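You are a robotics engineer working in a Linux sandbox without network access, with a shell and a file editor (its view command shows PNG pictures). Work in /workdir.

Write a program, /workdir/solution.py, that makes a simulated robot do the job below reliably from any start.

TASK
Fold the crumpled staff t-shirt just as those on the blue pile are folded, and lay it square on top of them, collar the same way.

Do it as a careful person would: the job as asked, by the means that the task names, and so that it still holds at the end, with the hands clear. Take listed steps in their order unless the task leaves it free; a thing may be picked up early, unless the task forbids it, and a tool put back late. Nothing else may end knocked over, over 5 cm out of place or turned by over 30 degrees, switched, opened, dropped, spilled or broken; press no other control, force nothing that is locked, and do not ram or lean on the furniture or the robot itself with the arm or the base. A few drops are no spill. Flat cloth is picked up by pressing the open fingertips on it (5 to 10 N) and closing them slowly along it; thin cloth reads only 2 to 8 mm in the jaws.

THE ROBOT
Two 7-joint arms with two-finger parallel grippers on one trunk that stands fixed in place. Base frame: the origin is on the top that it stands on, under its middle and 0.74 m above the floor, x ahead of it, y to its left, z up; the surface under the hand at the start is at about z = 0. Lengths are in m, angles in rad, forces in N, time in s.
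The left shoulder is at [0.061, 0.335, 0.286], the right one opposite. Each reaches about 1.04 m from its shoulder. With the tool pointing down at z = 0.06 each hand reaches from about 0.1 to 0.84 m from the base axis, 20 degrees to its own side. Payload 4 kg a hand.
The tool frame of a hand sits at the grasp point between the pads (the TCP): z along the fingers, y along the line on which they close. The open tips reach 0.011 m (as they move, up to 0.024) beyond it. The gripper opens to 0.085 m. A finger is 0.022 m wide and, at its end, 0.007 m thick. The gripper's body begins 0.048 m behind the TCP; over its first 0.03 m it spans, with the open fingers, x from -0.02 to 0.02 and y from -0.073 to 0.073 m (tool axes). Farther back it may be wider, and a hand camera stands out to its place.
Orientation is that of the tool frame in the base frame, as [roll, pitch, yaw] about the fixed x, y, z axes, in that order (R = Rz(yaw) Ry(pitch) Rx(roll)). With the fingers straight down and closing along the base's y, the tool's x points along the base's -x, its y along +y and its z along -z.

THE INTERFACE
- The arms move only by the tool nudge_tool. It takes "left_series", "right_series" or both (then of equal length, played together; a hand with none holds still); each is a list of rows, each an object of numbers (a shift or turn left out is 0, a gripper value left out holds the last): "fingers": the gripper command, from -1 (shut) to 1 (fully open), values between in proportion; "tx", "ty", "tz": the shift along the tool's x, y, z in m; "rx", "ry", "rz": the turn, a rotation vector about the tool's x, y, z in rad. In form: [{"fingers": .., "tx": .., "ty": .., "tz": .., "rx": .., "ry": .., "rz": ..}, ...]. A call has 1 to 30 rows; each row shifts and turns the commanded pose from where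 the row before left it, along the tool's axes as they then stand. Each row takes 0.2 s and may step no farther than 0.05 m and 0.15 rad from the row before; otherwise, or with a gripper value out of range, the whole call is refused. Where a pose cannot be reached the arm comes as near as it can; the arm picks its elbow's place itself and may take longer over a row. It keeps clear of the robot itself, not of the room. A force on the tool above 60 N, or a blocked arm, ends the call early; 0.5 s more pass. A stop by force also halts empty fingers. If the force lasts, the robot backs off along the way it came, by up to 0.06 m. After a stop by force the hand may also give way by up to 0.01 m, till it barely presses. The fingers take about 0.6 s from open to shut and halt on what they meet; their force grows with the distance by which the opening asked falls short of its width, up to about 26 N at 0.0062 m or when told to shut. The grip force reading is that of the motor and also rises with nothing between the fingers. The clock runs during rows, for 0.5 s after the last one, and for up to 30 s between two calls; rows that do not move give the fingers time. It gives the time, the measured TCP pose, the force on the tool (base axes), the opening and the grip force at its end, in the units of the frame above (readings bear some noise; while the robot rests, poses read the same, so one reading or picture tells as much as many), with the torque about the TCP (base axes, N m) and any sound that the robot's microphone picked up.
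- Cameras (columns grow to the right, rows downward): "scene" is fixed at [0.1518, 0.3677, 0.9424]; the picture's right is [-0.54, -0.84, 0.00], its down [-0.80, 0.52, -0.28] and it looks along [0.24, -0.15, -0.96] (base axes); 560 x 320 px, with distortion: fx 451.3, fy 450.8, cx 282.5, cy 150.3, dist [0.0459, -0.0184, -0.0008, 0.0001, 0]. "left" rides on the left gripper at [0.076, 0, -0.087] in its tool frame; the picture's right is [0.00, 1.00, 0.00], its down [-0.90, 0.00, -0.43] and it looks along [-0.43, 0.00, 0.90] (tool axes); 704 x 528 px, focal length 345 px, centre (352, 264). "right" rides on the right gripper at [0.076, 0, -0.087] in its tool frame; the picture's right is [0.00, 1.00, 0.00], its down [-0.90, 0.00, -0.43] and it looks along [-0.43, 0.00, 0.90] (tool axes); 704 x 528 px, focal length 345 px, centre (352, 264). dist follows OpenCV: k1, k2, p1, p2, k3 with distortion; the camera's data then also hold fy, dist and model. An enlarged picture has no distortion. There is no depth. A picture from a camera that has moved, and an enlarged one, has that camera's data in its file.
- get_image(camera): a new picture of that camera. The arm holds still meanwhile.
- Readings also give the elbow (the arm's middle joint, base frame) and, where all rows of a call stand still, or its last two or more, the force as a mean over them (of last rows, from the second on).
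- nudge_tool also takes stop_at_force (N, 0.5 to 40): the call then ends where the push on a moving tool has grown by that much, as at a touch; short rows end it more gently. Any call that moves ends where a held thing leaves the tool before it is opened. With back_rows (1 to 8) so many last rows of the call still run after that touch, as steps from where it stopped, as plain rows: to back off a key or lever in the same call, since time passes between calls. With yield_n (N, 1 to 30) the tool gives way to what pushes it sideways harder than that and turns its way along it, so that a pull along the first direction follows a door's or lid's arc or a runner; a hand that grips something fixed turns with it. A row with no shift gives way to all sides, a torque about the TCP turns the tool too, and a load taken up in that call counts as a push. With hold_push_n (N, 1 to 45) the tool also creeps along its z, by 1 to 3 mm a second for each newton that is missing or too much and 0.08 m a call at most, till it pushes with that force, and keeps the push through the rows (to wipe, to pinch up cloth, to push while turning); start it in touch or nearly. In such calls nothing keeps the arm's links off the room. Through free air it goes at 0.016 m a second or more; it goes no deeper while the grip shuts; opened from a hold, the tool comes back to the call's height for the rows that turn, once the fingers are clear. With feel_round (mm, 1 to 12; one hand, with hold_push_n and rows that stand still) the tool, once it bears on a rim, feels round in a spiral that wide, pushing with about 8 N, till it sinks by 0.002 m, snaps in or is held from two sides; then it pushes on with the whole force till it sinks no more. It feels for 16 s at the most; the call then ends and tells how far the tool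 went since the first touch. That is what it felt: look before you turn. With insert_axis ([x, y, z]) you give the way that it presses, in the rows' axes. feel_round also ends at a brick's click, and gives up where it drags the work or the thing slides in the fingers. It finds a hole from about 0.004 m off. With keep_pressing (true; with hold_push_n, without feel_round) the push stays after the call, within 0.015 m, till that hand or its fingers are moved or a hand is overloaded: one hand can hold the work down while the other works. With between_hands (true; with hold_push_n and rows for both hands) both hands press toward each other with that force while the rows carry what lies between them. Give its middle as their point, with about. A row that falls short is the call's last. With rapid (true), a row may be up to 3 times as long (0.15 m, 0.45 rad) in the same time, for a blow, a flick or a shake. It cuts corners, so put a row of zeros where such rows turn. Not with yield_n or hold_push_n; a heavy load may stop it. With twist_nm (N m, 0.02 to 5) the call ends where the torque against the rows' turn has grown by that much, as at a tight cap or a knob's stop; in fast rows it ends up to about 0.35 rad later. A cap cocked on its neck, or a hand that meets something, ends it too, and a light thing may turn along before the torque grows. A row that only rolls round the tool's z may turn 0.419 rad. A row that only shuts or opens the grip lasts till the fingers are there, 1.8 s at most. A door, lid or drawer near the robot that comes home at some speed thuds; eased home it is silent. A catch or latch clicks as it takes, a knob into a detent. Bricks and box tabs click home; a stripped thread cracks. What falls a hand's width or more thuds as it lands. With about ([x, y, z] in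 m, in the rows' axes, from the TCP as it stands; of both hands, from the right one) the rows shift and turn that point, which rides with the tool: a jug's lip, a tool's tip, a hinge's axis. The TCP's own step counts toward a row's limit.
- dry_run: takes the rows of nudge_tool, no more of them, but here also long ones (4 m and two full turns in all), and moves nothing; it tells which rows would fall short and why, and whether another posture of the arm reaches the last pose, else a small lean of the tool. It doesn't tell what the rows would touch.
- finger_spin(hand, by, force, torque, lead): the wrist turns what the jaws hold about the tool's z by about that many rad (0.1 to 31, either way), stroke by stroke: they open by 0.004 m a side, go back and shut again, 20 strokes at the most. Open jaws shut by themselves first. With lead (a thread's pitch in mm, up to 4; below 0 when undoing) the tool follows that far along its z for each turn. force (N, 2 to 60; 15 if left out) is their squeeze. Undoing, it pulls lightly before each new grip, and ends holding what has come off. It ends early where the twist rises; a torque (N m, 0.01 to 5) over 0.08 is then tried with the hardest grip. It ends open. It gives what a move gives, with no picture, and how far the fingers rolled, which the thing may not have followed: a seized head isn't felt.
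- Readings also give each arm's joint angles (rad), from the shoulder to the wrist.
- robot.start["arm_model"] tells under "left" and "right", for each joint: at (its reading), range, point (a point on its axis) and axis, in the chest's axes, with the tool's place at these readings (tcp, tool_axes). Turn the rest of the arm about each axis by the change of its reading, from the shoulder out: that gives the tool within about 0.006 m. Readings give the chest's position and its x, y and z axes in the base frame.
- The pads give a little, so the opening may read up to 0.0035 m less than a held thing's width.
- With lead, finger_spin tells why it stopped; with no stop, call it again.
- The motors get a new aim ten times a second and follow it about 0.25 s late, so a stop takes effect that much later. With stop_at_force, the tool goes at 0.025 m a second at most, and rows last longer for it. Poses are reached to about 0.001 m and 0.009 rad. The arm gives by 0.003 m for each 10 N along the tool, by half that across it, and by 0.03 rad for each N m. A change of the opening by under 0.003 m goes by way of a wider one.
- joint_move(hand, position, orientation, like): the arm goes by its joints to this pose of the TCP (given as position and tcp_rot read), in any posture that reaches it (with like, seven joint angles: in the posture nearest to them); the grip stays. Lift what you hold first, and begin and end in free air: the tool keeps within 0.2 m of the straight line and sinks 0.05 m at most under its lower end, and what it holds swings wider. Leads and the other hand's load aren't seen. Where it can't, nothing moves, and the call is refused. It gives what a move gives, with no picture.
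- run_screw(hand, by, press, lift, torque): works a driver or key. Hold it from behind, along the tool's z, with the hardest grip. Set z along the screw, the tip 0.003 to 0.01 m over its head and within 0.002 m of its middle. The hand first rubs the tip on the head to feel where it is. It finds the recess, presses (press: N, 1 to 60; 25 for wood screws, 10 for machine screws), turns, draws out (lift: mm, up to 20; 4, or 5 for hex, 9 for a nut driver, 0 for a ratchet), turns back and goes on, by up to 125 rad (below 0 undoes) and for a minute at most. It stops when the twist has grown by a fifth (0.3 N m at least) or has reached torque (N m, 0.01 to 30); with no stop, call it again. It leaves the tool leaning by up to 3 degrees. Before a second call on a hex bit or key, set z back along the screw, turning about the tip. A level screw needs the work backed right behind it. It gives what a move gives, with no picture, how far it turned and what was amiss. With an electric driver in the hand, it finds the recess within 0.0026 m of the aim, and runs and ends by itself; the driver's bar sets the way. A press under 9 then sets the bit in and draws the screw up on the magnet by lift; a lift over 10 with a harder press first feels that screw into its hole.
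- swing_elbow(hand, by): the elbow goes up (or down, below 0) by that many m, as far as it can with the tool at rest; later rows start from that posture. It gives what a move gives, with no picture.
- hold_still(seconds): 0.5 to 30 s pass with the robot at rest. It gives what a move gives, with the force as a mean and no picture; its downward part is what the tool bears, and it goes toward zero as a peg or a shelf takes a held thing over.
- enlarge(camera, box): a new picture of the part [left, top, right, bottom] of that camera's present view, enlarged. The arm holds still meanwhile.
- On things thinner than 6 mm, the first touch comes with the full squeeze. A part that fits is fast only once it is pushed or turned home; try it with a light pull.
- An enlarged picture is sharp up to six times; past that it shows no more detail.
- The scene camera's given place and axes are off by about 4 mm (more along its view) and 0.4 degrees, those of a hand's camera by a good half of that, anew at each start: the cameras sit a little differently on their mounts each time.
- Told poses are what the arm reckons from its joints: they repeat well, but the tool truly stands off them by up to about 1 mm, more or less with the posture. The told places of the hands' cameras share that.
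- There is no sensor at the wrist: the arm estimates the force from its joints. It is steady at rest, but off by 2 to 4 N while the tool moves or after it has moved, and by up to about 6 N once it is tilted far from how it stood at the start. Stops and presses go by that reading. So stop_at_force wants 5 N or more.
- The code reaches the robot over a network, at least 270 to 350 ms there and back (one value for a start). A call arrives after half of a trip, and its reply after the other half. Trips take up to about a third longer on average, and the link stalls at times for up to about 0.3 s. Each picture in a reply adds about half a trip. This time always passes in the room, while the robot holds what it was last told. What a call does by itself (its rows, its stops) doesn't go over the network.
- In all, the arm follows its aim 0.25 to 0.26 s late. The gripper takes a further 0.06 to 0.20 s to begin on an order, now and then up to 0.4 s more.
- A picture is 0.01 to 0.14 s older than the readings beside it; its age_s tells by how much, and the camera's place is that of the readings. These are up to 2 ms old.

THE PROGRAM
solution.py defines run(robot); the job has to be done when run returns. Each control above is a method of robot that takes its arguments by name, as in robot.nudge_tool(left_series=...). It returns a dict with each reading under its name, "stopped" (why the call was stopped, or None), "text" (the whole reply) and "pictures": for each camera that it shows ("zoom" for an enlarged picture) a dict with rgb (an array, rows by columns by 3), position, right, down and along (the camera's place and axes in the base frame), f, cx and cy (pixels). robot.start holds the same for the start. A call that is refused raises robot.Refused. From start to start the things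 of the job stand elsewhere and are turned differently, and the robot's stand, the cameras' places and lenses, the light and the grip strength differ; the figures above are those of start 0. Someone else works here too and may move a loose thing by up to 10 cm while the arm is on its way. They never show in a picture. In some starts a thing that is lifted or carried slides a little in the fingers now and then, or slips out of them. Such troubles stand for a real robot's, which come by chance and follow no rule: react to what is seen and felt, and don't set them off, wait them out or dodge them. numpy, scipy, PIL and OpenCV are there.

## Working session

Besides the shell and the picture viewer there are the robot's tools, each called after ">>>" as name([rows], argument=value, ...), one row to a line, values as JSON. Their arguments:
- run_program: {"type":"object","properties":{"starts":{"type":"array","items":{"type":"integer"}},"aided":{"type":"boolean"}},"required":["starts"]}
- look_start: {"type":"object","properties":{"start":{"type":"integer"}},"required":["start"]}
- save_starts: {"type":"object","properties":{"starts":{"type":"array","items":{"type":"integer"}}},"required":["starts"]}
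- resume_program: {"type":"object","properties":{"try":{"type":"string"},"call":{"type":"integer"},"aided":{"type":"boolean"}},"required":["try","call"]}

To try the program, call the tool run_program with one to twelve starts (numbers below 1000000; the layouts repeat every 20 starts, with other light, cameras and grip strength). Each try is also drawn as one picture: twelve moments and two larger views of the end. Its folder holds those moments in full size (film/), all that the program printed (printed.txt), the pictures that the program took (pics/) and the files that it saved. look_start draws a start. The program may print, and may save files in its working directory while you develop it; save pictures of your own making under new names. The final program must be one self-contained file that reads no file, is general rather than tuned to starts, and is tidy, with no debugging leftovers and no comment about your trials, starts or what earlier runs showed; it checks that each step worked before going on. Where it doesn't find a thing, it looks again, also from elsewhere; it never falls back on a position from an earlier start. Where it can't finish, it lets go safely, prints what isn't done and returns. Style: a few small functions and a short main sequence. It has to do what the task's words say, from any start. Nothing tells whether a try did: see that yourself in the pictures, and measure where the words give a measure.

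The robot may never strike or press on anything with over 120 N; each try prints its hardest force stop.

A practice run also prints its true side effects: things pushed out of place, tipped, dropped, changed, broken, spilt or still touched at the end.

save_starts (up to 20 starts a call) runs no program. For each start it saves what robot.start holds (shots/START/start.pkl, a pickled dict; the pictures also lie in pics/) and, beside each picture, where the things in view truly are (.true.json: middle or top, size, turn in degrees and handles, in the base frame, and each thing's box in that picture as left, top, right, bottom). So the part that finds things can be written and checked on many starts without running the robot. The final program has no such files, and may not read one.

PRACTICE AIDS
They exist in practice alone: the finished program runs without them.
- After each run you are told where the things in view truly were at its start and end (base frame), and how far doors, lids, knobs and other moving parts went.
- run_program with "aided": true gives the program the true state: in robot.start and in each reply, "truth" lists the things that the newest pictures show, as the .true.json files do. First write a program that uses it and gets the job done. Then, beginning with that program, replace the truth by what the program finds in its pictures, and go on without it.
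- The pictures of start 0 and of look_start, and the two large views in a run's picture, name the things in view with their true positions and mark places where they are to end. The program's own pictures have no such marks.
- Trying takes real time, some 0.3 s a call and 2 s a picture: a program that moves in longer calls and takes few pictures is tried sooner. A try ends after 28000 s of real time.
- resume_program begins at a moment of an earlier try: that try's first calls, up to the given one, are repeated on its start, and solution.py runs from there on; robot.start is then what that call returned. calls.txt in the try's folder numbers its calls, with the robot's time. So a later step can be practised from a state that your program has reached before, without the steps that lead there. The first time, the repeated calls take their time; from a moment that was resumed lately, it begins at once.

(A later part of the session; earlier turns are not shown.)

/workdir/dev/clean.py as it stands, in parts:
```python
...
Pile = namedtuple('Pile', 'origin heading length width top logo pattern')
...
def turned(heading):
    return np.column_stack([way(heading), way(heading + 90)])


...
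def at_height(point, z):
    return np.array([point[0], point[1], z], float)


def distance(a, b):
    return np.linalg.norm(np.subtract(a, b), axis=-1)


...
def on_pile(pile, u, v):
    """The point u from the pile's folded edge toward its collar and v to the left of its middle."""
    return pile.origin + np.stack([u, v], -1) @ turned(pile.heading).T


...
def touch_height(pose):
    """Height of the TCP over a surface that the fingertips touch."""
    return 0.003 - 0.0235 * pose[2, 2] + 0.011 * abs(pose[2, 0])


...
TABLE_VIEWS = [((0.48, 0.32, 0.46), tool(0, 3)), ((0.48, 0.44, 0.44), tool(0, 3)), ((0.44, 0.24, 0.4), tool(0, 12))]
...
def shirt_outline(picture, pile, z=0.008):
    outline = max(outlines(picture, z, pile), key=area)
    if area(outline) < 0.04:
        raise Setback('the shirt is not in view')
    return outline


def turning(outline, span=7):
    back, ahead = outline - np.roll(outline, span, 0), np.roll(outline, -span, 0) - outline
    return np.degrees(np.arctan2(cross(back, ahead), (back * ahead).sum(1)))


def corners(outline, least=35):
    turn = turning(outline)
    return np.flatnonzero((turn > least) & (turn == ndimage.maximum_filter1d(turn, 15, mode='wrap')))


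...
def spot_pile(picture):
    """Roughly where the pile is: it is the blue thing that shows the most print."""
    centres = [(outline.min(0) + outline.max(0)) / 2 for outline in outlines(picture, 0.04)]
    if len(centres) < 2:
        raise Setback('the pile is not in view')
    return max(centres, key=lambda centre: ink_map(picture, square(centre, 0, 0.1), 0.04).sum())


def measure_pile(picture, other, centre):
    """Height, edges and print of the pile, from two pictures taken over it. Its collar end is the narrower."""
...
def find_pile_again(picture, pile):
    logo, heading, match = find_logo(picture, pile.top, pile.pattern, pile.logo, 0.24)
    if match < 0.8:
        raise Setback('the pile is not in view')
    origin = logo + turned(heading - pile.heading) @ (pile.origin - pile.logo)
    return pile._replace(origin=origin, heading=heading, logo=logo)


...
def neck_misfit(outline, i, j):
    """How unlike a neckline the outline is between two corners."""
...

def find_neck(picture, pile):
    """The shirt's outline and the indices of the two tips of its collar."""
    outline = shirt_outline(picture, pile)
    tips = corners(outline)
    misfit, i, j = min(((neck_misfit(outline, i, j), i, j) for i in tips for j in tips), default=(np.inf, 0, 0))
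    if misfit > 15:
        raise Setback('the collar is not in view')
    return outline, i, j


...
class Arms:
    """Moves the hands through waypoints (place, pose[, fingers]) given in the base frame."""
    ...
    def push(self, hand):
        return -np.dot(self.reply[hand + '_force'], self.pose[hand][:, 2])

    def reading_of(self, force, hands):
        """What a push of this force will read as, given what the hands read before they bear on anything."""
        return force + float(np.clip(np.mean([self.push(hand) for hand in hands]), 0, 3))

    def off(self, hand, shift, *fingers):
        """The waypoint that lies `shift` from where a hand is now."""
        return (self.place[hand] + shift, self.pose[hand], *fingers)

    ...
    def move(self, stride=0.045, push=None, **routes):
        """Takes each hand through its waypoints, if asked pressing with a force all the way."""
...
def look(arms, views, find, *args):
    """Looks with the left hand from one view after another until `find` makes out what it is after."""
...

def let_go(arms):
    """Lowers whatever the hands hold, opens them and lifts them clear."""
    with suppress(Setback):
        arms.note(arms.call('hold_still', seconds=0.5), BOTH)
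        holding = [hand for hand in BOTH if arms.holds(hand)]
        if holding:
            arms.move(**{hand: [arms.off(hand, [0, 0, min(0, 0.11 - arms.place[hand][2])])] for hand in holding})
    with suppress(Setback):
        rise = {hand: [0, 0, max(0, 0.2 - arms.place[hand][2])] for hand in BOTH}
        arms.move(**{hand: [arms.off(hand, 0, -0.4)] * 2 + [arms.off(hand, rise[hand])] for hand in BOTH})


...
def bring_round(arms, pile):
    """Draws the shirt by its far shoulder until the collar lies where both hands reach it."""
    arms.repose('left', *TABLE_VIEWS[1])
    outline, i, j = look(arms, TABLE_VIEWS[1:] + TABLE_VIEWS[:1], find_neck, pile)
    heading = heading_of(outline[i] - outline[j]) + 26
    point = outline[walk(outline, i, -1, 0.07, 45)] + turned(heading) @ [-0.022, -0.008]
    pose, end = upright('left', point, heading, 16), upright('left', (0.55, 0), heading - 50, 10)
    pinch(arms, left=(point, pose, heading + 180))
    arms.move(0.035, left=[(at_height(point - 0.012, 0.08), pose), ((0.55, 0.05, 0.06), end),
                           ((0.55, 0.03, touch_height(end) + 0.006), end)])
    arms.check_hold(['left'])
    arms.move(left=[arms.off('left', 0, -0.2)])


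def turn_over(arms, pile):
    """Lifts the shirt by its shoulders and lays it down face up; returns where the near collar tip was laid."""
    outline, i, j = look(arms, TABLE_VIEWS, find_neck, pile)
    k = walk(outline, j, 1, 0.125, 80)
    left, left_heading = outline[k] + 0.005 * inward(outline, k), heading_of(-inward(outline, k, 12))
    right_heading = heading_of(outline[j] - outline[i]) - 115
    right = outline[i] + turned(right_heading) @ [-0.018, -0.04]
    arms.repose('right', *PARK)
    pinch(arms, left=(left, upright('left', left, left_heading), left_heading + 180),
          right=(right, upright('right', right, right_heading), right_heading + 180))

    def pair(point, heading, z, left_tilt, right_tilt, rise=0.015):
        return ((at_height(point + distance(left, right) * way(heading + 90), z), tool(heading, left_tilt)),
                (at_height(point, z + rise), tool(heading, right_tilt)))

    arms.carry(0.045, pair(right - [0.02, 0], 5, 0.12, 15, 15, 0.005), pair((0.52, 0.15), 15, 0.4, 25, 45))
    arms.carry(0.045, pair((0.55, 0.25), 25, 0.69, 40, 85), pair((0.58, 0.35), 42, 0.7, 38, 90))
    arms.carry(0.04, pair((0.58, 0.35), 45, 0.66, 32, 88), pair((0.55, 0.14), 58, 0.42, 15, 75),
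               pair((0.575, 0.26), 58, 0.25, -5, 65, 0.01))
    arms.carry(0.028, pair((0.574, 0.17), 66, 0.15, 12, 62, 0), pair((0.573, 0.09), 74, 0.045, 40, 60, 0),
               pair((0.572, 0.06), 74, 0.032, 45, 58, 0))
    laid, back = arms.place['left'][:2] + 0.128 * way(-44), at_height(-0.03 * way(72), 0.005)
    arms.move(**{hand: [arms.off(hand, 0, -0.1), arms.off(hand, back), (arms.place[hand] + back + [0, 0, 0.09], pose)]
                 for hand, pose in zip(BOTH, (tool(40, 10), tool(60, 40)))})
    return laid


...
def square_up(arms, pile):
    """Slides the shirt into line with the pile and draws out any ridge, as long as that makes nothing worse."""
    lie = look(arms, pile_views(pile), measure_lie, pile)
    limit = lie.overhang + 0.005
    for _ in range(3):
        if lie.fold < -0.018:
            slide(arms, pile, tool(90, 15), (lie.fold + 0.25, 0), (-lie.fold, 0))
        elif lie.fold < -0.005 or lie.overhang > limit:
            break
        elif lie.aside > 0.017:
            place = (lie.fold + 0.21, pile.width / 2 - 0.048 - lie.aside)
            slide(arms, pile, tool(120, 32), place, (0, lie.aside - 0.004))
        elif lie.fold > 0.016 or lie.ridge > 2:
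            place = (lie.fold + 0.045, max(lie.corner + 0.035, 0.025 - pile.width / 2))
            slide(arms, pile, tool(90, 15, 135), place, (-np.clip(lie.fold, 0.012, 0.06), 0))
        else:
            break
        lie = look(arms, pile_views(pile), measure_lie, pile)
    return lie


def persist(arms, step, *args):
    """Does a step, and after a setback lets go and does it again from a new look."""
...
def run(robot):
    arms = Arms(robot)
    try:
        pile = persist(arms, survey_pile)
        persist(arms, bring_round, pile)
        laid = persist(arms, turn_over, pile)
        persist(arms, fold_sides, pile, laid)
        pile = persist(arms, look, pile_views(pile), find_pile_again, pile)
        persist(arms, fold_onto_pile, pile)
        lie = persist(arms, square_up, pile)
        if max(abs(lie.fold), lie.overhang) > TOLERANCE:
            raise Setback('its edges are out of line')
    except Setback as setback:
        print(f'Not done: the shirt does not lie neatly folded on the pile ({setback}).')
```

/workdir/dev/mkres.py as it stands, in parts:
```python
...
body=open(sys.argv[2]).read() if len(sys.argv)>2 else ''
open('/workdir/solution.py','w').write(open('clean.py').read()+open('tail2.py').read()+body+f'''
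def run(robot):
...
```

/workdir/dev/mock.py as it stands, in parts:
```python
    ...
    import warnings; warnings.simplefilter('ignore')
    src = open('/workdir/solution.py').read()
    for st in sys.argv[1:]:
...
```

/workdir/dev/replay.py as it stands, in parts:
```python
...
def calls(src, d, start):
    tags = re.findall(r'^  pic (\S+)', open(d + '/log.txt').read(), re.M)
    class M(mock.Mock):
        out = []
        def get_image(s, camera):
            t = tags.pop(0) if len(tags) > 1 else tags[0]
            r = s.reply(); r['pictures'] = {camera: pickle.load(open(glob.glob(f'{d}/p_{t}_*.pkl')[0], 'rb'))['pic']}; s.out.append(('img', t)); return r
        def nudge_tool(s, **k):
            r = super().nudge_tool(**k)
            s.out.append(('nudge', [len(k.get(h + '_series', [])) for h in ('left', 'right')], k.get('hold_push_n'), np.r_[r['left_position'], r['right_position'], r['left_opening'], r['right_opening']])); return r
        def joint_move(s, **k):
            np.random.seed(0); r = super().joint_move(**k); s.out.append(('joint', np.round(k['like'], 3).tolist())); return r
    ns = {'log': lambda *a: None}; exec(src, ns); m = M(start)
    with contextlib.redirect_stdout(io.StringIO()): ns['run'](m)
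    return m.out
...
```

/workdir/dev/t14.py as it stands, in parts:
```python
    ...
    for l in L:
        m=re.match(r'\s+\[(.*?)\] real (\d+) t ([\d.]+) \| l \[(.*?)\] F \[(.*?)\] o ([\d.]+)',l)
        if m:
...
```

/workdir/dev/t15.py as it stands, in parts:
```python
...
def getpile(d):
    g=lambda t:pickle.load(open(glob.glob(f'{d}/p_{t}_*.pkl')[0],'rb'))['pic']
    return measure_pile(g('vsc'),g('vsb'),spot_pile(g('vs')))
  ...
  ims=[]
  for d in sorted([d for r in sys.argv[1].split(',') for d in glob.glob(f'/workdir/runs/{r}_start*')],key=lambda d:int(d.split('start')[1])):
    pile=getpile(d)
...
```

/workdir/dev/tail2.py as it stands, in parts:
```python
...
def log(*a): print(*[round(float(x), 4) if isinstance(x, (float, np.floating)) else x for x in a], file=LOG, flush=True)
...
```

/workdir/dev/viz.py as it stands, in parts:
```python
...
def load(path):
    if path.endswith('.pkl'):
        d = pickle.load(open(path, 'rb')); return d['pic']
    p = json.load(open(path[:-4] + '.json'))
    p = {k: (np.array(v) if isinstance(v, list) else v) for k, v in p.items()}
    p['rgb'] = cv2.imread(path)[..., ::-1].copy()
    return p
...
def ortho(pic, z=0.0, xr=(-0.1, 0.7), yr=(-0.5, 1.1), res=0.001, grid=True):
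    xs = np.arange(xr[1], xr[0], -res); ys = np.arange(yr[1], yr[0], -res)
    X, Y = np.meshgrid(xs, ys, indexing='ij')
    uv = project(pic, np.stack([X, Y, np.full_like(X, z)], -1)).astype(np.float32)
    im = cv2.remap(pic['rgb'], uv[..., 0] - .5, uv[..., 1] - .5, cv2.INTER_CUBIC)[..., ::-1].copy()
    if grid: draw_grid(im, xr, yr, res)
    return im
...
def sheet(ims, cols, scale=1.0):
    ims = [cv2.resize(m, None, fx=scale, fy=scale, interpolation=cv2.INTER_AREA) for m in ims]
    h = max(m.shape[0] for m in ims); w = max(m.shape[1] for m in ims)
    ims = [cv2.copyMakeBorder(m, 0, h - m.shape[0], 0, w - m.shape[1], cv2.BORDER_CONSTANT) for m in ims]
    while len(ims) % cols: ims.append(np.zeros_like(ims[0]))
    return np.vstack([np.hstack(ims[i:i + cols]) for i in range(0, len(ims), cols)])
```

View /workdir/dev/o.png

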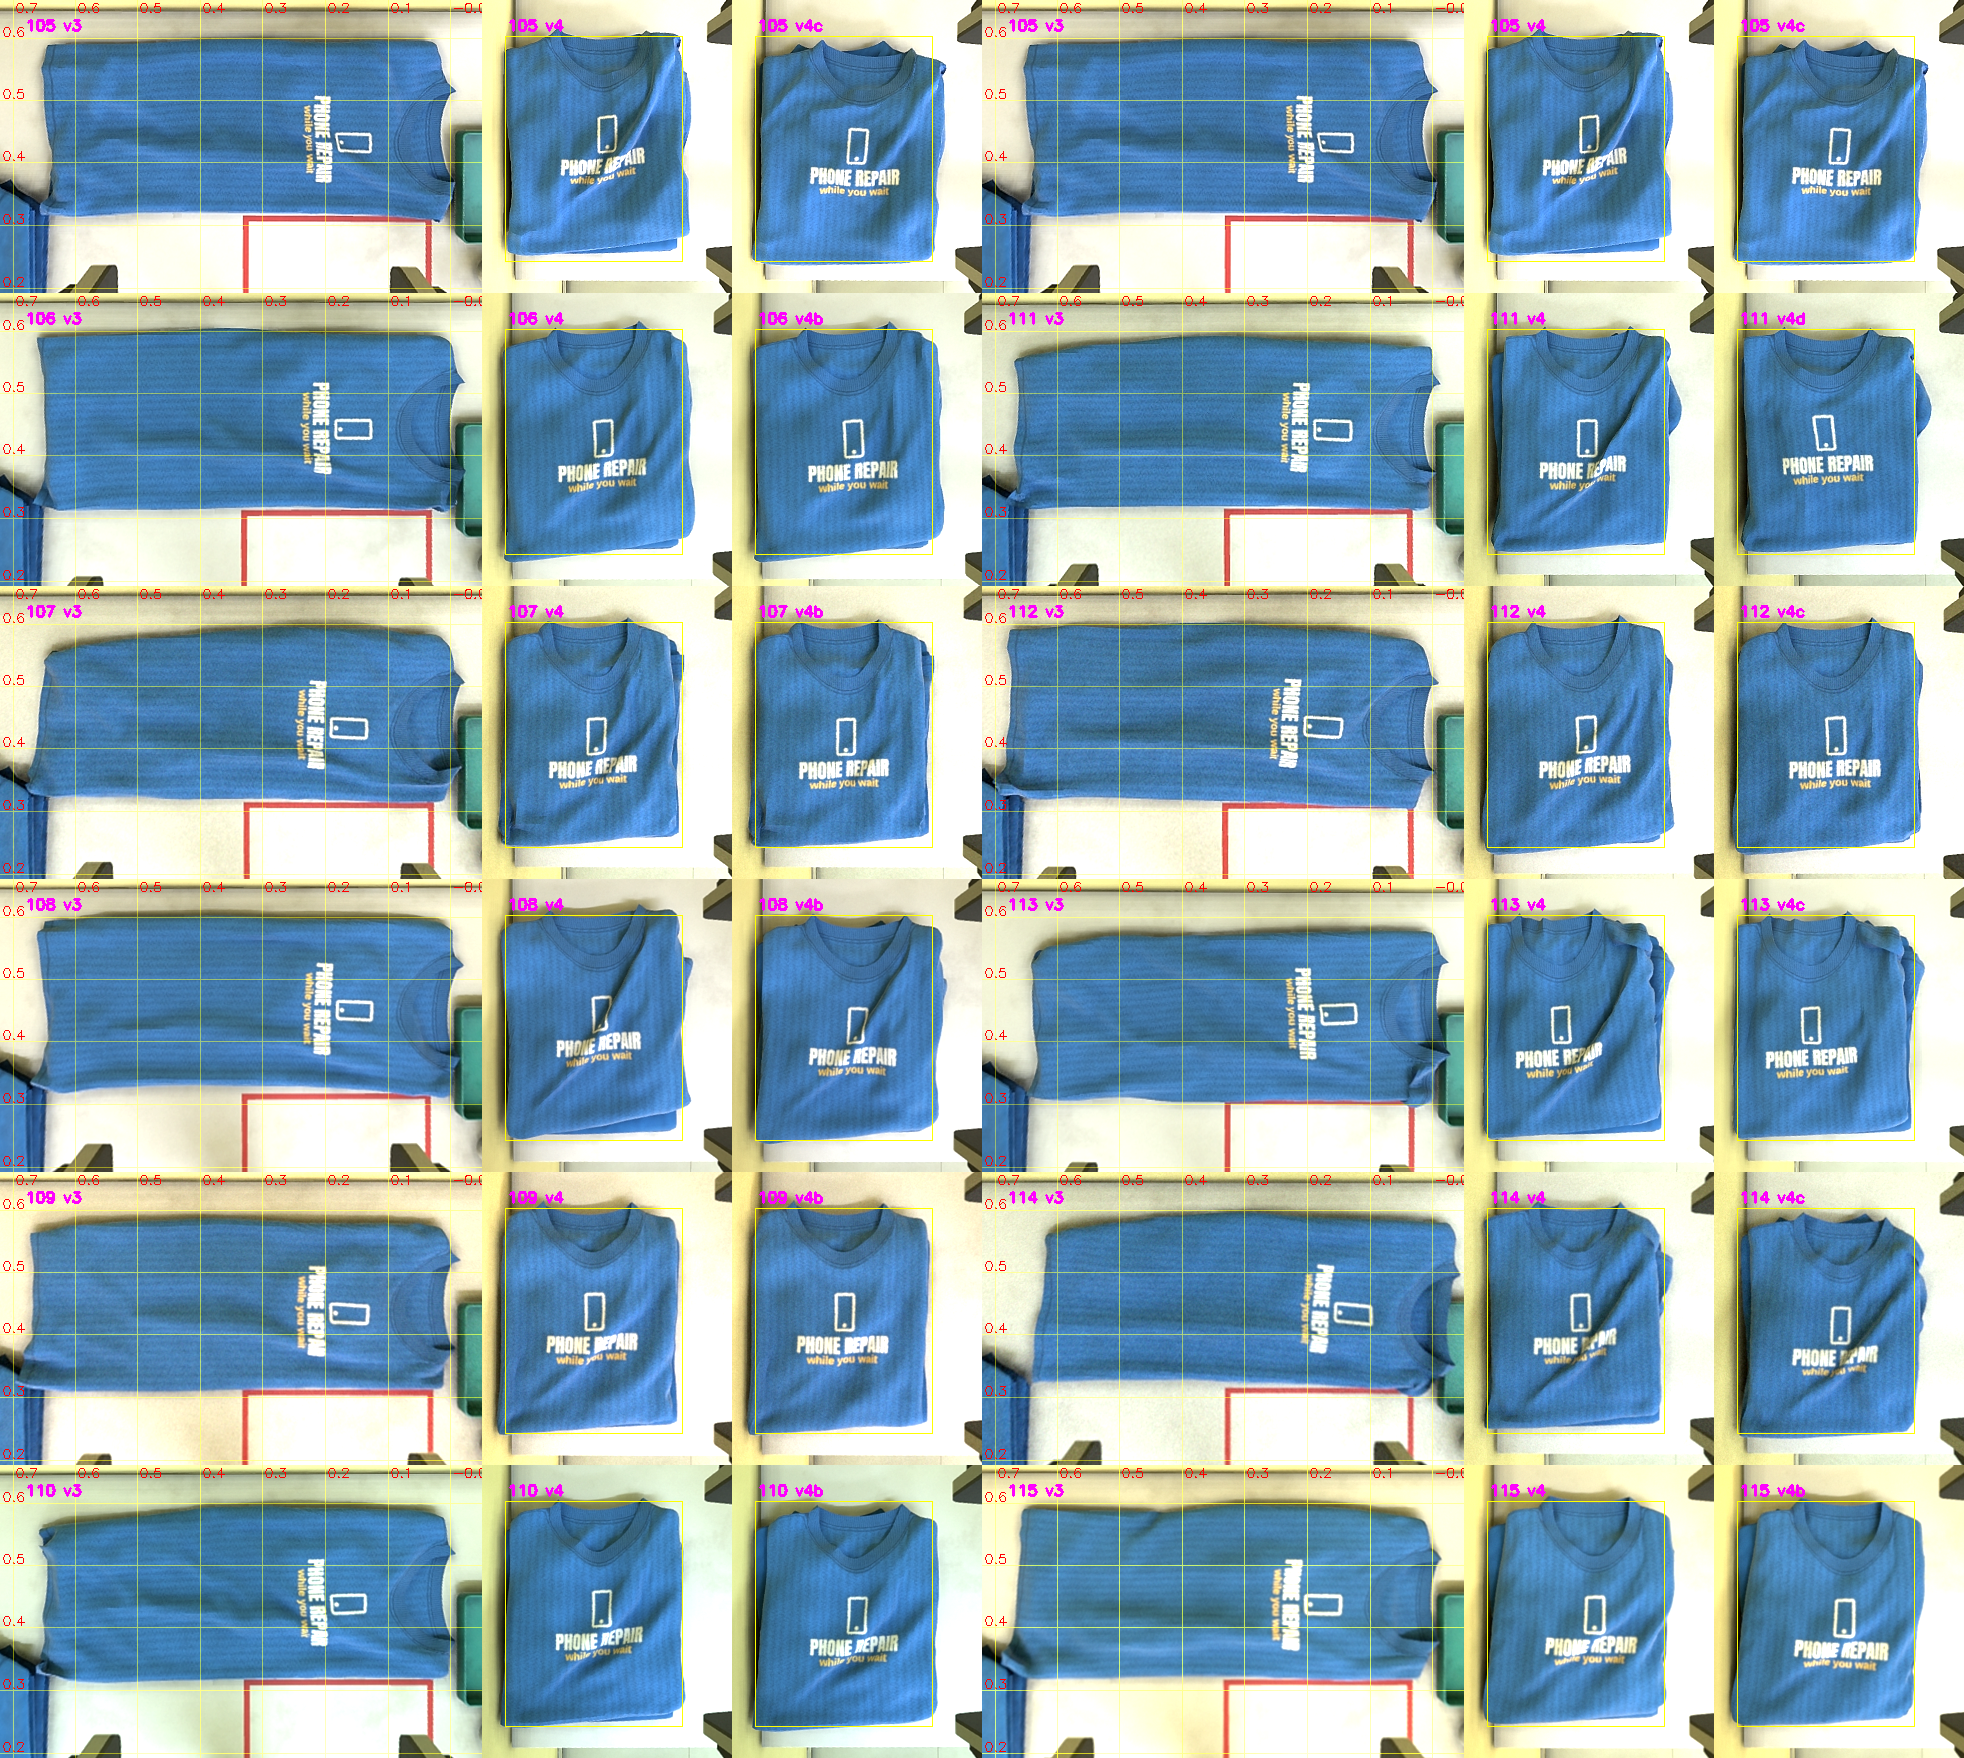

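```bash
cd /workdir/dev; cat > t16.py <<'E'
from t15 import *
ims=[]
for d in sorted([d for r in sys.argv[1].split(',') for d in glob.glob(f'/workdir/runs/{r}_start*')],key=lambda d:int(d.split('start')[1])):
    try: pile=getpile(d)
    except Exception as e: print(d,e); continue
    for f in sorted(glob.glob(f'{d}/p_v[01]*_left.pkl')):
        pic=pickle.load(open(f,'rb'))['pic']; outline=shirt_outline(pic,pile); tips=corners(outline)
        c=sorted((neck_misfit(outline,i,j),i,j) for i in tips for j in tips)
        c=[x for x in c if x[0]<40][:3]; tag=f.split('/p_')[1][:3]
        if not c or c[0][0]>4 or (len(c)>1 and c[1][0]<20): print(d[-12:],tag,[(round(m,1),((outline[i]+outline[j])/2).round(2).tolist()) for m,i,j in c])
        if d.split('start')[1] in sys.argv[2].split(',') and tag in ('v1_','v1b','v1c'):
            xr,yr,res=(0.1,0.68),(-.05,.65),0.0012
            im=viz.ortho(pic,z=.008,xr=xr,yr=yr,res=res,grid=False); px=lambda p:(int((yr[1]-p[1])/res),int((xr[1]-p[0])/res))
            for p in outline: cv2.circle(im,px(p),0,(0,255,255),1)
            for k in tips: cv2.circle(im,px(outline[k]),4,(0,0,255),1)
            cv2.putText(im,d[-3:]+tag,(25,30),0,.7,(255,0,255),2); ims.append(im)
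cv2.imwrite('o.png',viz.sheet(ims,3,1))
E
python3 t16.py 022,025,026,028,036 116,112
```

```text
/022_start58 v1_ [(0.6, [0.59, 0.12]), (19.4, [0.15, 0.43]), (24.1, [0.21, 0.52])]
/022_start59 v1_ [(0.4, [0.61, 0.14]), (19.6, [0.22, 0.54])]
/022_start61 v1_ [(0.6, [0.61, 0.13]), (11.2, [0.15, 0.44]), (22.0, [0.22, 0.53])]
/022_start63 v1b [(18.4, [0.58, 0.17]), (29.3, [0.55, 0.4]), (34.4, [0.41, 0.49])]
/022_start63 v1c [(29.1, [0.55, 0.4]), (34.2, [0.41, 0.49])]
/022_start63 v1d [(12.2, [0.59, 0.18]), (16.5, [0.22, 0.38]), (16.6, [0.39, 0.51])]
/022_start63 v1e [(16.6, [0.37, 0.49]), (28.3, [0.41, 0.49]), (29.0, [0.56, 0.4])]
/022_start63 v1f [(10.7, [0.57, 0.12]), (16.6, [0.5, 0.16]), (22.5, [0.61, 0.27])]
/022_start64 v1_ [(0.3, [0.61, 0.14]), (19.4, [0.22, 0.54]), (24.3, [0.14, 0.44])]
/025_start68 v1_ [(0.2, [0.59, 0.14]), (11.4, [0.15, 0.45]), (25.8, [0.21, 0.54])]
/025_start69 v1_ [(0.6, [0.59, 0.13]), (13.1, [0.57, 0.29]), (16.2, [0.5, 0.44])]
/025_start70 v1_ [(0.3, [0.6, 0.14]), (12.9, [0.14, 0.45]), (22.7, [0.2, 0.54])]
/025_start71 v1_ [(0.4, [0.6, 0.14]), (11.6, [0.14, 0.44]), (25.3, [0.2, 0.53])]
/025_start72 v1_ [(0.2, [0.6, 0.12]), (16.4, [0.22, 0.54])]
/025_start77 v1_ [(0.4, [0.61, 0.14]), (19.6, [0.2, 0.54])]
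/025_start78 v1_ [(3.6, [0.58, 0.13]), (9.7, [0.4, 0.49]), (17.5, [0.3, 0.51])]
/026_start79 v1_ [(0.4, [0.62, 0.14]), (17.4, [0.22, 0.54])]
/026_start81 v1_ [(7.0, [0.58, 0.14]), (9.1, [0.14, 0.45]), (23.5, [0.21, 0.53])]
/026_start83 v1_ [(0.3, [0.61, 0.15]), (13.0, [0.21, 0.54])]
/026_start85 v1_ [(0.3, [0.61, 0.14]), (16.1, [0.22, 0.54])]
/028_start93 v1_ [(1.5, [0.6, 0.15]), (15.1, [0.13, 0.43]), (28.5, [0.19, 0.52])]
/028_start95 v1_ [(0.3, [0.59, 0.14]), (11.8, [0.14, 0.46])]
/028_start96 v1_ [(0.6, [0.6, 0.14]), (13.5, [0.13, 0.42]), (30.2, [0.18, 0.51])]
/028_start99 v1_ [(0.6, [0.61, 0.13]), (18.2, [0.21, 0.54]), (20.5, [0.22, 0.54])]
036_start105 v1_ [(0.6, [0.6, 0.13]), (10.5, [0.16, 0.46]), (18.9, [0.23, 0.54])]
036_start112 v1_ [(11.5, [0.15, 0.46]), (24.6, [0.22, 0.55]), (29.2, [0.58, 0.11])]
036_start112 v1b [(20.9, [0.22, 0.55])]
036_start112 v1c [(4.1, [0.59, 0.12]), (8.0, [0.15, 0.45]), (22.4, [0.22, 0.55])]
036_start114 v1_ [(0.9, [0.59, 0.12]), (19.9, [0.23, 0.54]), (35.0, [0.24, 0.53])]
036_start115 v1_ [(0.9, [0.59, 0.13]), (11.7, [0.14, 0.46]), (22.6, [0.21, 0.54])]
036_start116 v1_ [(12.1, [0.13, 0.42]), (18.6, [0.19, 0.51]), (22.8, [0.58, 0.11])]
036_start116 v1b [(19.8, [0.19, 0.51]), (21.1, [0.58, 0.11])]
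036_start116 v1c [(11.6, [0.13, 0.42]), (18.8, [0.19, 0.51]), (22.2, [0.58, 0.11])]
036_start116 v1d [(14.0, [0.13, 0.42]), (18.4, [0.19, 0.51]), (21.0, [0.58, 0.11])]
```

View /workdir/dev/o.png

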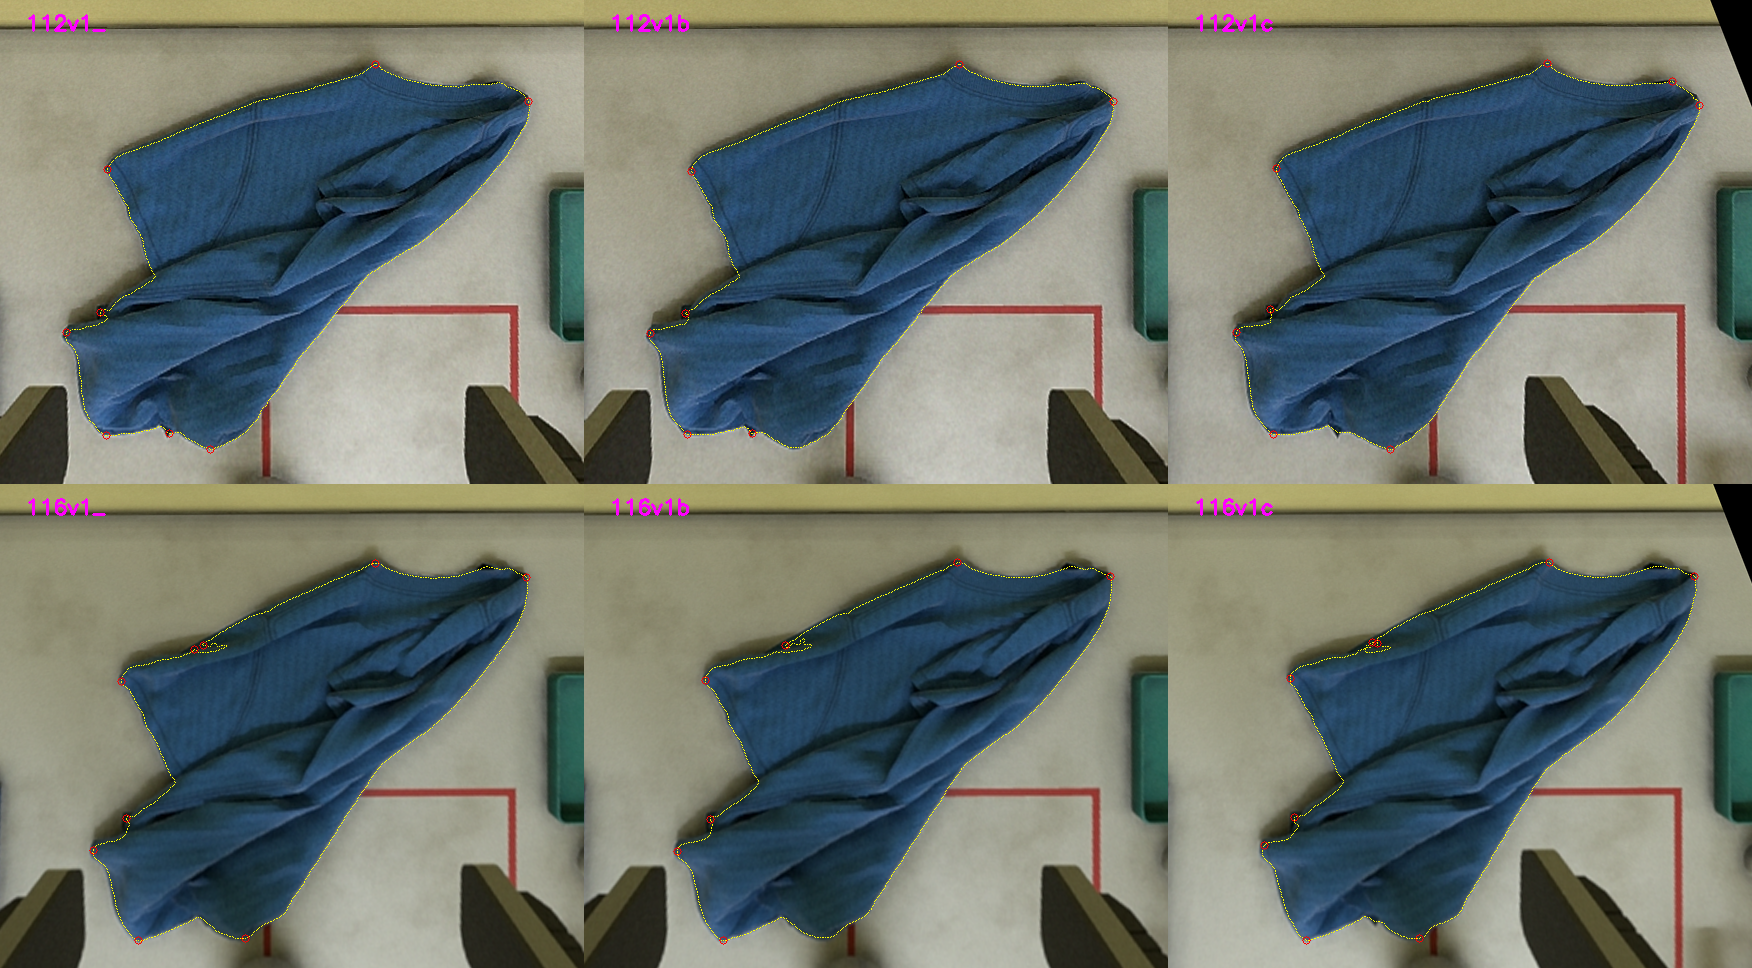

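```bash
cd /workdir/dev; python3 - <<'E'
s=open('clean.py').read()
s=s.replace('''def find_neck(picture, pile):
    """The shirt's outline and the indices of the two tips of its collar."""
    outline = shirt_outline(picture, pile)
    tips = corners(outline)
''','''def find_neck(picture, pile, shoulder=None):
    """The shirt's outline and the indices of the two tips of its collar, near a shoulder if that is known."""
    outline = shirt_outline(picture, pile)
    tips = [k for k in corners(outline, 12) if shoulder is None or distance(outline[k], shoulder) < 0.3]
''')
s=s.replace("def corners(outline, least=35):","def corners(outline, least):")
s=s.replace('''    """Draws the shirt by its far shoulder until the collar lies where both hands reach it."""''','''    """Draws the shirt by its far shoulder until both hands reach the collar; returns where that shoulder lies."""''')
s=s.replace('''    arms.move(left=[arms.off('left', 0, -0.2)])
''','''    arms.move(left=[arms.off('left', 0, -0.2)])
    return arms.place['left'][:2]
''')
s=s.replace("def turn_over(arms, pile):","def turn_over(arms, pile, shoulder):").replace("look(arms, TABLE_VIEWS, find_neck, pile)","look(arms, TABLE_VIEWS, find_neck, pile, shoulder)")
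s=s.replace('''        persist(arms, bring_round, pile)
        laid = persist(arms, turn_over, pile)
        persist(arms, fold_sides, pile, laid)''','''        shoulder = persist(arms, bring_round, pile)
        collar_tip = persist(arms, turn_over, pile, shoulder)
        persist(arms, fold_sides, pile, collar_tip)''')
open('clean.py','w').write(s)
E
cat > t17.py <<'E'
from t15 import *
import importlib.util
sp=importlib.util.spec_from_file_location('o','old/clean_036.py'); old=importlib.util.module_from_spec(sp); sp.loader.exec_module(old)
n=0
for d in sorted([d for r in sys.argv[1].split(',') for d in glob.glob(f'/workdir/runs/{r}_start*')],key=lambda d:int(d.split('start')[1])):
    try: pile=getpile(d)
    except Exception as e: print(d,e); continue
    for f in sorted(glob.glob(f'{d}/p_v[01]*_left.pkl')):
        pic=pickle.load(open(f,'rb'))['pic']; tag=f.split('/p_')[1][:3]; n+=1
        try: o,i,j=find_neck(pic,pile,np.array([.55,.03]) if tag[1]=='1' else None); new=(o[i],o[j],round(neck_misfit(o,i,j),1),turning(o)[[i,j]].round())
        except Setback: new=None
        try: o,i,j=old.find_neck(pic,pile); was=(o[i],o[j])
        except old.Setback: was=None
        if new is None or was is None or np.abs(np.array(new[:2])-was).max()>0.001 or new[2]>3: print(d[-12:],tag,new,was)
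print(n)
E
python3 t17.py 022,025,026,028,036 | sed 's/array//g'
```

```text
/022_start62 v1_ (([0.584, 0.058]), ([0.59 , 0.206]), 4.0, ([40., 58.])) (([0.584, 0.058]), ([0.59 , 0.206]))
/022_start63 v1b None None
/022_start63 v1c (([0.557, 0.07 ]), ([0.6  , 0.209]), 14.3, ([107.,  21.])) None
/022_start63 v1d (([0.569, 0.098]), ([0.61 , 0.261]), 12.2, ([88., 71.])) (([0.569, 0.098]), ([0.61 , 0.261]))
/022_start63 v1e (([0.503, 0.23 ]), ([0.504, 0.101]), 11.5, ([32., 95.])) None
/022_start63 v1f (([0.553, 0.059]), ([0.592, 0.19 ]), 10.7, ([116., 168.])) (([0.553, 0.059]), ([0.592, 0.19 ]))
/025_start78 v1_ (([0.582, 0.06 ]), ([0.585, 0.206]), 3.6, ([73., 43.])) (([0.582, 0.06 ]), ([0.585, 0.206]))
/026_start81 v1_ (([0.575, 0.074]), ([0.591, 0.208]), 7.0, ([50., 42.])) (([0.575, 0.074]), ([0.591, 0.208]))
036_start112 v1_ (([0.58 , 0.051]), ([0.602, 0.2  ]), 5.1, ([34., 64.])) (([0.157, 0.522]), ([0.141, 0.397]))
036_start112 v1b (([0.58 , 0.053]), ([0.603, 0.2  ]), 6.6, ([27., 65.])) None
036_start112 v1c (([0.582, 0.045]), ([0.604, 0.195]), 4.1, ([41., 68.])) (([0.582, 0.045]), ([0.604, 0.195]))
036_start116 v1_ (([0.581, 0.064]), ([0.585, 0.2  ]), 7.4, ([33., 45.])) (([0.132, 0.484]), ([0.135, 0.355]))
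036_start116 v1b (([0.581, 0.066]), ([0.585, 0.201]), 7.1, ([34., 47.])) None
036_start116 v1c (([0.581, 0.063]), ([0.586, 0.192]), 11.0, ([24., 42.])) (([0.133, 0.484]), ([0.135, 0.348]))
036_start116 v1d (([0.581, 0.066]), ([0.585, 0.2  ]), 7.9, ([32., 46.])) (([0.134, 0.487]), ([0.135, 0.357]))
130
```

```bash
cd /workdir/dev; sed -i 's/if misfit > 15:/if misfit > 20:/' clean.py; for s in 105 108 110 114; do echo $s; grep -n get_image ../runs/036_start$s/calls.txt | tail -3; grep -A4 'pic v4$' ../runs/036_start$s/log.txt | cut -c1-120; done
cat > mkres.py <<'E'
import sys,pickle,glob,re,numpy as np
from clean import *
P={}
for name in sys.argv[1].split(','):
    d=f'/workdir/runs/{name}'
    g=lambda t:pickle.load(open(glob.glob(f'{d}/p_{t}_*.pkl')[0],'rb'))['pic']
    pile=measure_pile(g('vsc'),g('vsb'),spot_pile(g('vs'))); pile=find_pile_again(g('vp'),pile)
    L=open(d+'/log.txt').read().split('\n'); t=float(re.search(r' t ([\d.]+) ',L[L.index('  pic v4')-1])[1])
    call=min((l.split() for l in open(d+'/calls.txt') if l[0].isdigit()),key=lambda w:abs(float(w[1])-t))[0]
    print(name,'call',call,t)
    P[t]=f'Pile(np.array({pile.origin.tolist()}), {float(pile.heading)}, {pile.length}, {pile.width}, {float(pile.top)}, np.array({pile.logo.tolist()}), None)'
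body=open(sys.argv[2]).read() if len(sys.argv)>2 else ''
open('/workdir/solution.py','w').write(open('clean.py').read()+open('tail2.py').read()+body+f'''
PILES = {P}
def run(robot):
    arms = Arms(robot)
    print(np.array(square_up(arms, eval(PILES[min(PILES, key=lambda t: abs(t - robot.start['t']))]))))
''')
E
cat > e5.py <<'E'
def slide(arms, pile, pose, place, shift):
    down = at_height(on_pile(pile, *place), pile.top + 0.022 + touch_height(pose))
    arms.move(left=[(down + [0, 0, 0.06], pose, -1), (down, pose), (down, pose), (down, pose)])
    along = at_height(turned(pile.heading) @ shift, 0)
    stroke = [f * along for f in (0, 0, 0, 0, 0, 0.5, 1)] + [along - 0.044 * pose[:, 2]]
    arms.move(push=3 + float(np.clip(arms.push('left'), -1.5, 3)), left=[arms.off('left', step) for step in stroke])
E
python3 mkres.py 036_start105,036_start108,036_start110,036_start114,028_start98 e5.py
```

```text
105
84:84 220.8 s get_image
88:88 229.2 s get_image
92:92 237.9 s get_image
  pic v4
top [ 0.017  -0.1491  0.0112  0.0196  5.0803] over
  [slide/square_up] real 1810 t 223.8 | l [0.0847, 0.6786, 0.0716] F [-0.7, -0.4, 10.8] o 0.0 q [-0.9, 0.5, 0.5, 2.3, -0
  [slide/square_up] real 1879 t 226.4 | l [0.0752, 0.6696, 0.107] F [-1.0, -0.2, -2.3] o 0.0 q [-0.8, 0.4, 0.6, 2.3, -0.
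  [look/square_up] real 1884 t 228.8 | l [0.1977, 0.7398, 0.3908] F [-0.4, -1.7, -0.1] o 0.0851 q [-0.6, 0.2, 0.7, 1.5, 
108
65:65 173.8 s get_image
81:81 220.2 s get_image
85:85 228.6 s get_image
  pic v4
top [ 0.029  -0.1534  0.0063  0.0186  3.2038] over
  [slide/square_up] real 1764 t 223.3 | l [0.0931, 0.6775, 0.0739] F [0.4, 0.9, 4.2] o 0.0 q [-0.9, 0.5, 0.5, 2.3, -0.0,
  [slide/square_up] real 1858 t 225.8 | l [0.071, 0.6696, 0.1081] F [-0.6, 2.7, -0.9] o 0.0 q [-0.9, 0.4, 0.6, 2.3, 0.0,
  [look/square_up] real 1865 t 228.2 | l [0.1953, 0.7422, 0.3907] F [0.8, -0.2, 1.4] o 0.0853 q [-0.7, 0.2, 0.6, 1.5, -0
110
70:70 181.9 s get_image
86:86 228.1 s get_image
90:90 236.5 s get_image
  pic v4
top [ 0.006  -0.1451  0.0033  0.0087  2.4995] over
  [slide/square_up] real 1864 t 231.2 | l [0.0709, 0.6851, 0.0737] F [1.2, -1.1, 3.1] o 0.0 q [-0.9, 0.5, 0.5, 2.3, -0.1
  [slide/square_up] real 1917 t 233.6 | l [0.0661, 0.677, 0.1077] F [1.1, -0.4, -0.9] o 0.0 q [-0.9, 0.4, 0.6, 2.3, -0.0
  [look/square_up] real 1921 t 236.1 | l [0.1942, 0.745, 0.3901] F [1.6, -1.3, 1.0] o 0.0853 q [-0.6, 0.2, 0.7, 1.5, -0.
114
78:78 206.9 s get_image
82:82 215.3 s get_image
86:86 223.7 s get_image
  pic v4
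top [ 0.016  -0.1349  0.0004  0.0151  7.0761] over
  [slide/square_up] real 1640 t 210.0 | l [0.0805, 0.6943, 0.0729] F [1.2, -2.8, 7.8] o 0.0 q [-1.0, 0.5, 0.4, 2.3, 0.1,
  [slide/square_up] real 1754 t 212.5 | l [0.0712, 0.6869, 0.1075] F [1.7, -0.1, -1.7] o 0.0 q [-1.0, 0.4, 0.4, 2.3, 0.1
  [look/square_up] real 1758 t 214.9 | l [0.1956, 0.7389, 0.3907] F [0.9, 0.3, -1.1] o 0.0851 q [-0.8, 0.1, 0.4, 1.5, 0.
036_start105 call 83 220.4
036_start108 call 80 219.8
036_start110 call 85 227.7
036_start114 call 77 206.5
028_start98 call 84 225.2
```

>>> resume_program(try="036_start114", call=77)

```text
start 114: the program ran to its end; ended at 226 s after 10 calls; force stops 0; side effects: none; picture: runs/037_start114/film.png
truly, at the start (base frame, m): crumpled staff t-shirt middle [0.295, 0.473, 0.021], its own corners (two of the hem, then the upper outer ends) [[0.196, 0.579, 0.002], [0.173, 0.448, 0.001], [0.19, 0.594, 0.025], [0.383, 0.472, 0.027]], the middle of its top edge [0.51, 0.549, 0.002], 27% lying open
truly, at the end (base frame, m): crumpled staff t-shirt middle [0.185, 0.803, 0.053], its own corners (two of the hem, then the upper outer ends) [[0.298, 0.87, 0.053], [0.292, 0.706, 0.056], [0.244, 0.872, 0.069], [0.275, 0.766, 0.044]], the middle of its top edge [0.368, 0.795, 0.041], 28% lying open; folded staff t-shirt middle [0.192, 0.804, 0.029], turned -88.0 degrees; folded staff t-shirt middle [0.2, 0.796, 0.009], turned -91.0 degrees
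[ 0.0058 -0.1312 -0.0011  0.0136  0.5782]
```

>>> resume_program(try="036_start105", call=83)

```text
start 105: the program ran to its end; ended at 249 s after 14 calls; force stops 0; side effects: none; picture: runs/038_start105/film.png
truly, at the start (base frame, m): crumpled staff t-shirt middle [0.285, 0.465, 0.021], its own corners (two of the hem, then the upper outer ends) [[0.192, 0.576, 0.002], [0.162, 0.446, 0.001], [0.187, 0.591, 0.025], [0.373, 0.459, 0.027]], the middle of its top edge [0.504, 0.529, 0.002], 27% lying open; folded staff t-shirt middle [0.195, 0.802, 0.029], turned -89.0 degrees; folded staff t-shirt middle [0.201, 0.794, 0.009], turned -91.0 degrees
truly, at the end (base frame, m): crumpled staff t-shirt middle [0.191, 0.793, 0.052], its own corners (two of the hem, then the upper outer ends) [[0.311, 0.856, 0.049], [0.297, 0.728, 0.055], [0.262, 0.858, 0.056], [0.276, 0.769, 0.046]], the middle of its top edge [0.365, 0.784, 0.041], 29% lying open; folded staff t-shirt middle [0.193, 0.804, 0.029], turned -88.0 degrees; folded staff t-shirt middle [0.201, 0.795, 0.009], turned -91.0 degrees
[ 0.008  -0.1471  0.0098  0.0169  2.0954]
```

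```bash
cd /workdir/dev; for d in ../runs/03[78]_start*; do echo $d; grep -E '^top|slide' $d/log.txt | cut -c1-110; done
```

```text
../runs/037_start114
top [ 0.016  -0.1343  0.0004  0.0152  7.4622] over
  [slide/square_up] real 623 t 211.7 | l [0.0801, 0.6961, 0.0773] F [0.7, -0.9, 0.0] o 0.0 q [-1.0, 0.5, 0.4, 
  [slide/square_up] real 641 t 214.2 | l [0.0712, 0.6887, 0.1134] F [1.0, 0.2, -1.9] o 0.0 q [-1.0, 0.4, 0.4, 
top [ 0.012  -0.1312 -0.0003  0.0148  3.6283] over
  [slide/square_up] real 653 t 220.5 | l [0.0759, 0.6986, 0.0765] F [0.9, -0.6, -0.8] o 0.0 q [-1.0, 0.5, 0.4,
  [slide/square_up] real 674 t 222.9 | l [0.0701, 0.6918, 0.1113] F [0.6, 0.6, -0.5] o 0.0 q [-1.0, 0.4, 0.5, 
top [ 0.0058 -0.1312 -0.0011  0.0136  0.5782] over
../runs/038_start105
top [ 0.018  -0.1493  0.0118  0.0201  5.079 ] over
  [slide/square_up] real 843 t 225.6 | l [0.0864, 0.6773, 0.075] F [-2.5, 0.4, 1.1] o 0.0 q [-0.9, 0.5, 0.5, 2
  [slide/square_up] real 860 t 228.1 | l [0.0755, 0.6686, 0.1119] F [-1.4, 0.9, -0.8] o 0.0 q [-0.8, 0.4, 0.6,
top [ 0.01   -0.1479  0.0114  0.0181  3.8648] over
  [slide/square_up] real 872 t 234.6 | l [0.0778, 0.6783, 0.0747] F [-1.4, -0.2, 0.1] o 0.0 q [-0.9, 0.5, 0.6,
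  [slide/square_up] real 887 t 237.0 | l [0.0728, 0.6708, 0.1109] F [-0.5, 0.1, -0.7] o 0.0 q [-0.8, 0.4, 0.7,
top [ 0.009  -0.1477  0.0105  0.0184  2.865 ] over
  [slide/square_up] real 897 t 243.5 | l [0.0768, 0.6787, 0.0751] F [-1.3, 0.9, 1.3] o 0.0 q [-0.9, 0.5, 0.6, 
  [slide/square_up] real 911 t 246.0 | l [0.0722, 0.6715, 0.1112] F [-1.5, 0.3, 0.6] o 0.0 q [-0.8, 0.4, 0.7, 
top [ 0.008  -0.1471  0.0098  0.0169  2.0954] over
```

```bash
cd /workdir/dev; python3 - <<'E'
s=open('clean.py').read()
a=s.index('def slide('); b=s.index('def let_go(')
s=s[:a]+'''def slide(arms, pile, pose, place, shift):
    """Strokes the shirt on the pile briefly and lightly with shut fingers; place and shift are in the pile's axes."""
    over = at_height(on_pile(pile, *place), pile.top + 0.022 + touch_height(pose))
    arms.move(left=[(over + [0, 0, 0.06], pose, -1)] + [(over, pose)] * 3)
    along = at_height(turned(pile.heading) @ shift, 0)
    stroke = [f * along for f in (0, 0, 0, 0, 0, 0.5, 1)] + [along - 0.044 * pose[:, 2]]
    arms.move(push=arms.reading_of(3, ['left']), left=[arms.off('left', step) for step in stroke])


'''+s[b:]
s=s.replace('''    limit = lie.overhang + 0.005
    for _ in range(3):''','''    limit = lie.overhang + 0.005
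    for _ in range(5):''')
open('clean.py','w').write(s)
E
python3 t4.py 036 'v2,v3,v4*' 111,113,114,105 0.0012 1; for r in 018 020 022 025 026 028; do grep -h -m1 '^K = ' ../runs/${r}_start*/solution.py | head -1 | cut -c1-120; for d in ../runs/${r}_start*; do head -1 $d/log.txt; done | sort | uniq -c; done
```

```text
K = dict(slack=0.0, bias=0.008, bow=0.045, zd=0.062, a=42, s=0.012, short=0.018, gap=0.034, ur=0.05, dr2=0.018, wl=-0.02
      2 {'slack': -0.006, 'close': 1}
      2 {'slack': -0.006, 'close': 2}
      2 {'slack': -0.006}
      2 {'slack': -0.015}
      2 {'slack': 0.003, 'close': 2}
      2 {'slack': 0.003}
K = dict(slack=0.0, bias=0.018, bow=0.045, zd=0.062, a=42, s=0.008, short=0.018, gap=0.031, ur=0.04, dr2=0.018, wl=-0.02
      3 {'dl': 0.008, 'dr2': 0.012}
      1 {'gap': 0.055}
      1 {'ul': 0.14, 'gap': 0.055}
      3 {'ul': 0.14}
      4 {}
K = dict(bias=0.016, bow=0.045, zd=0.062, a=42, s=0.008, short=0.018, gap=0.031, ur=0.04, dr2=0.018, wl=-0.02, wr=-0.007
      1 {'gap': 0.055, 'least': 0.0055, 'push': 3}
      1 {'gap': 0.055, 'push': 7}
      1 {'gap': 0.055}
      1 {'least': 0.0055, 'push': 7}
      2 {'least': 0.0055}
      1 {'push': 3}
      1 {'wide': 0.3, 'push': 3}
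      2 {'wide': 0.3}
      2 {}
K = dict(bias=0.016, bow=0.045, zd=0.062, a=42, s=0.008, short=0.018, gap=0.031, ur=0.04, dr2=0.018, wl=-0.02, wr=-0.007
      6 {'rl': 0.002, 'rr': 0.006}
      6 {}
K = dict(bias=0.016, bow=0.058, zd=0.062, a=42, s=0.008, short=0.018, gap=0.031, ur=0.04, dr2=0.018, wl=-0.02, wr=-0.007
      6 {'taut': 2.4}
      6 {}
K = dict(bias=0.016, bow=0.053, zd=0.062, a=42, s=0.008, short=0.018, gap=0.031, ur=0.04, dr2=0.018, wl=-0.02, wr=-0.007
     12 {}
```

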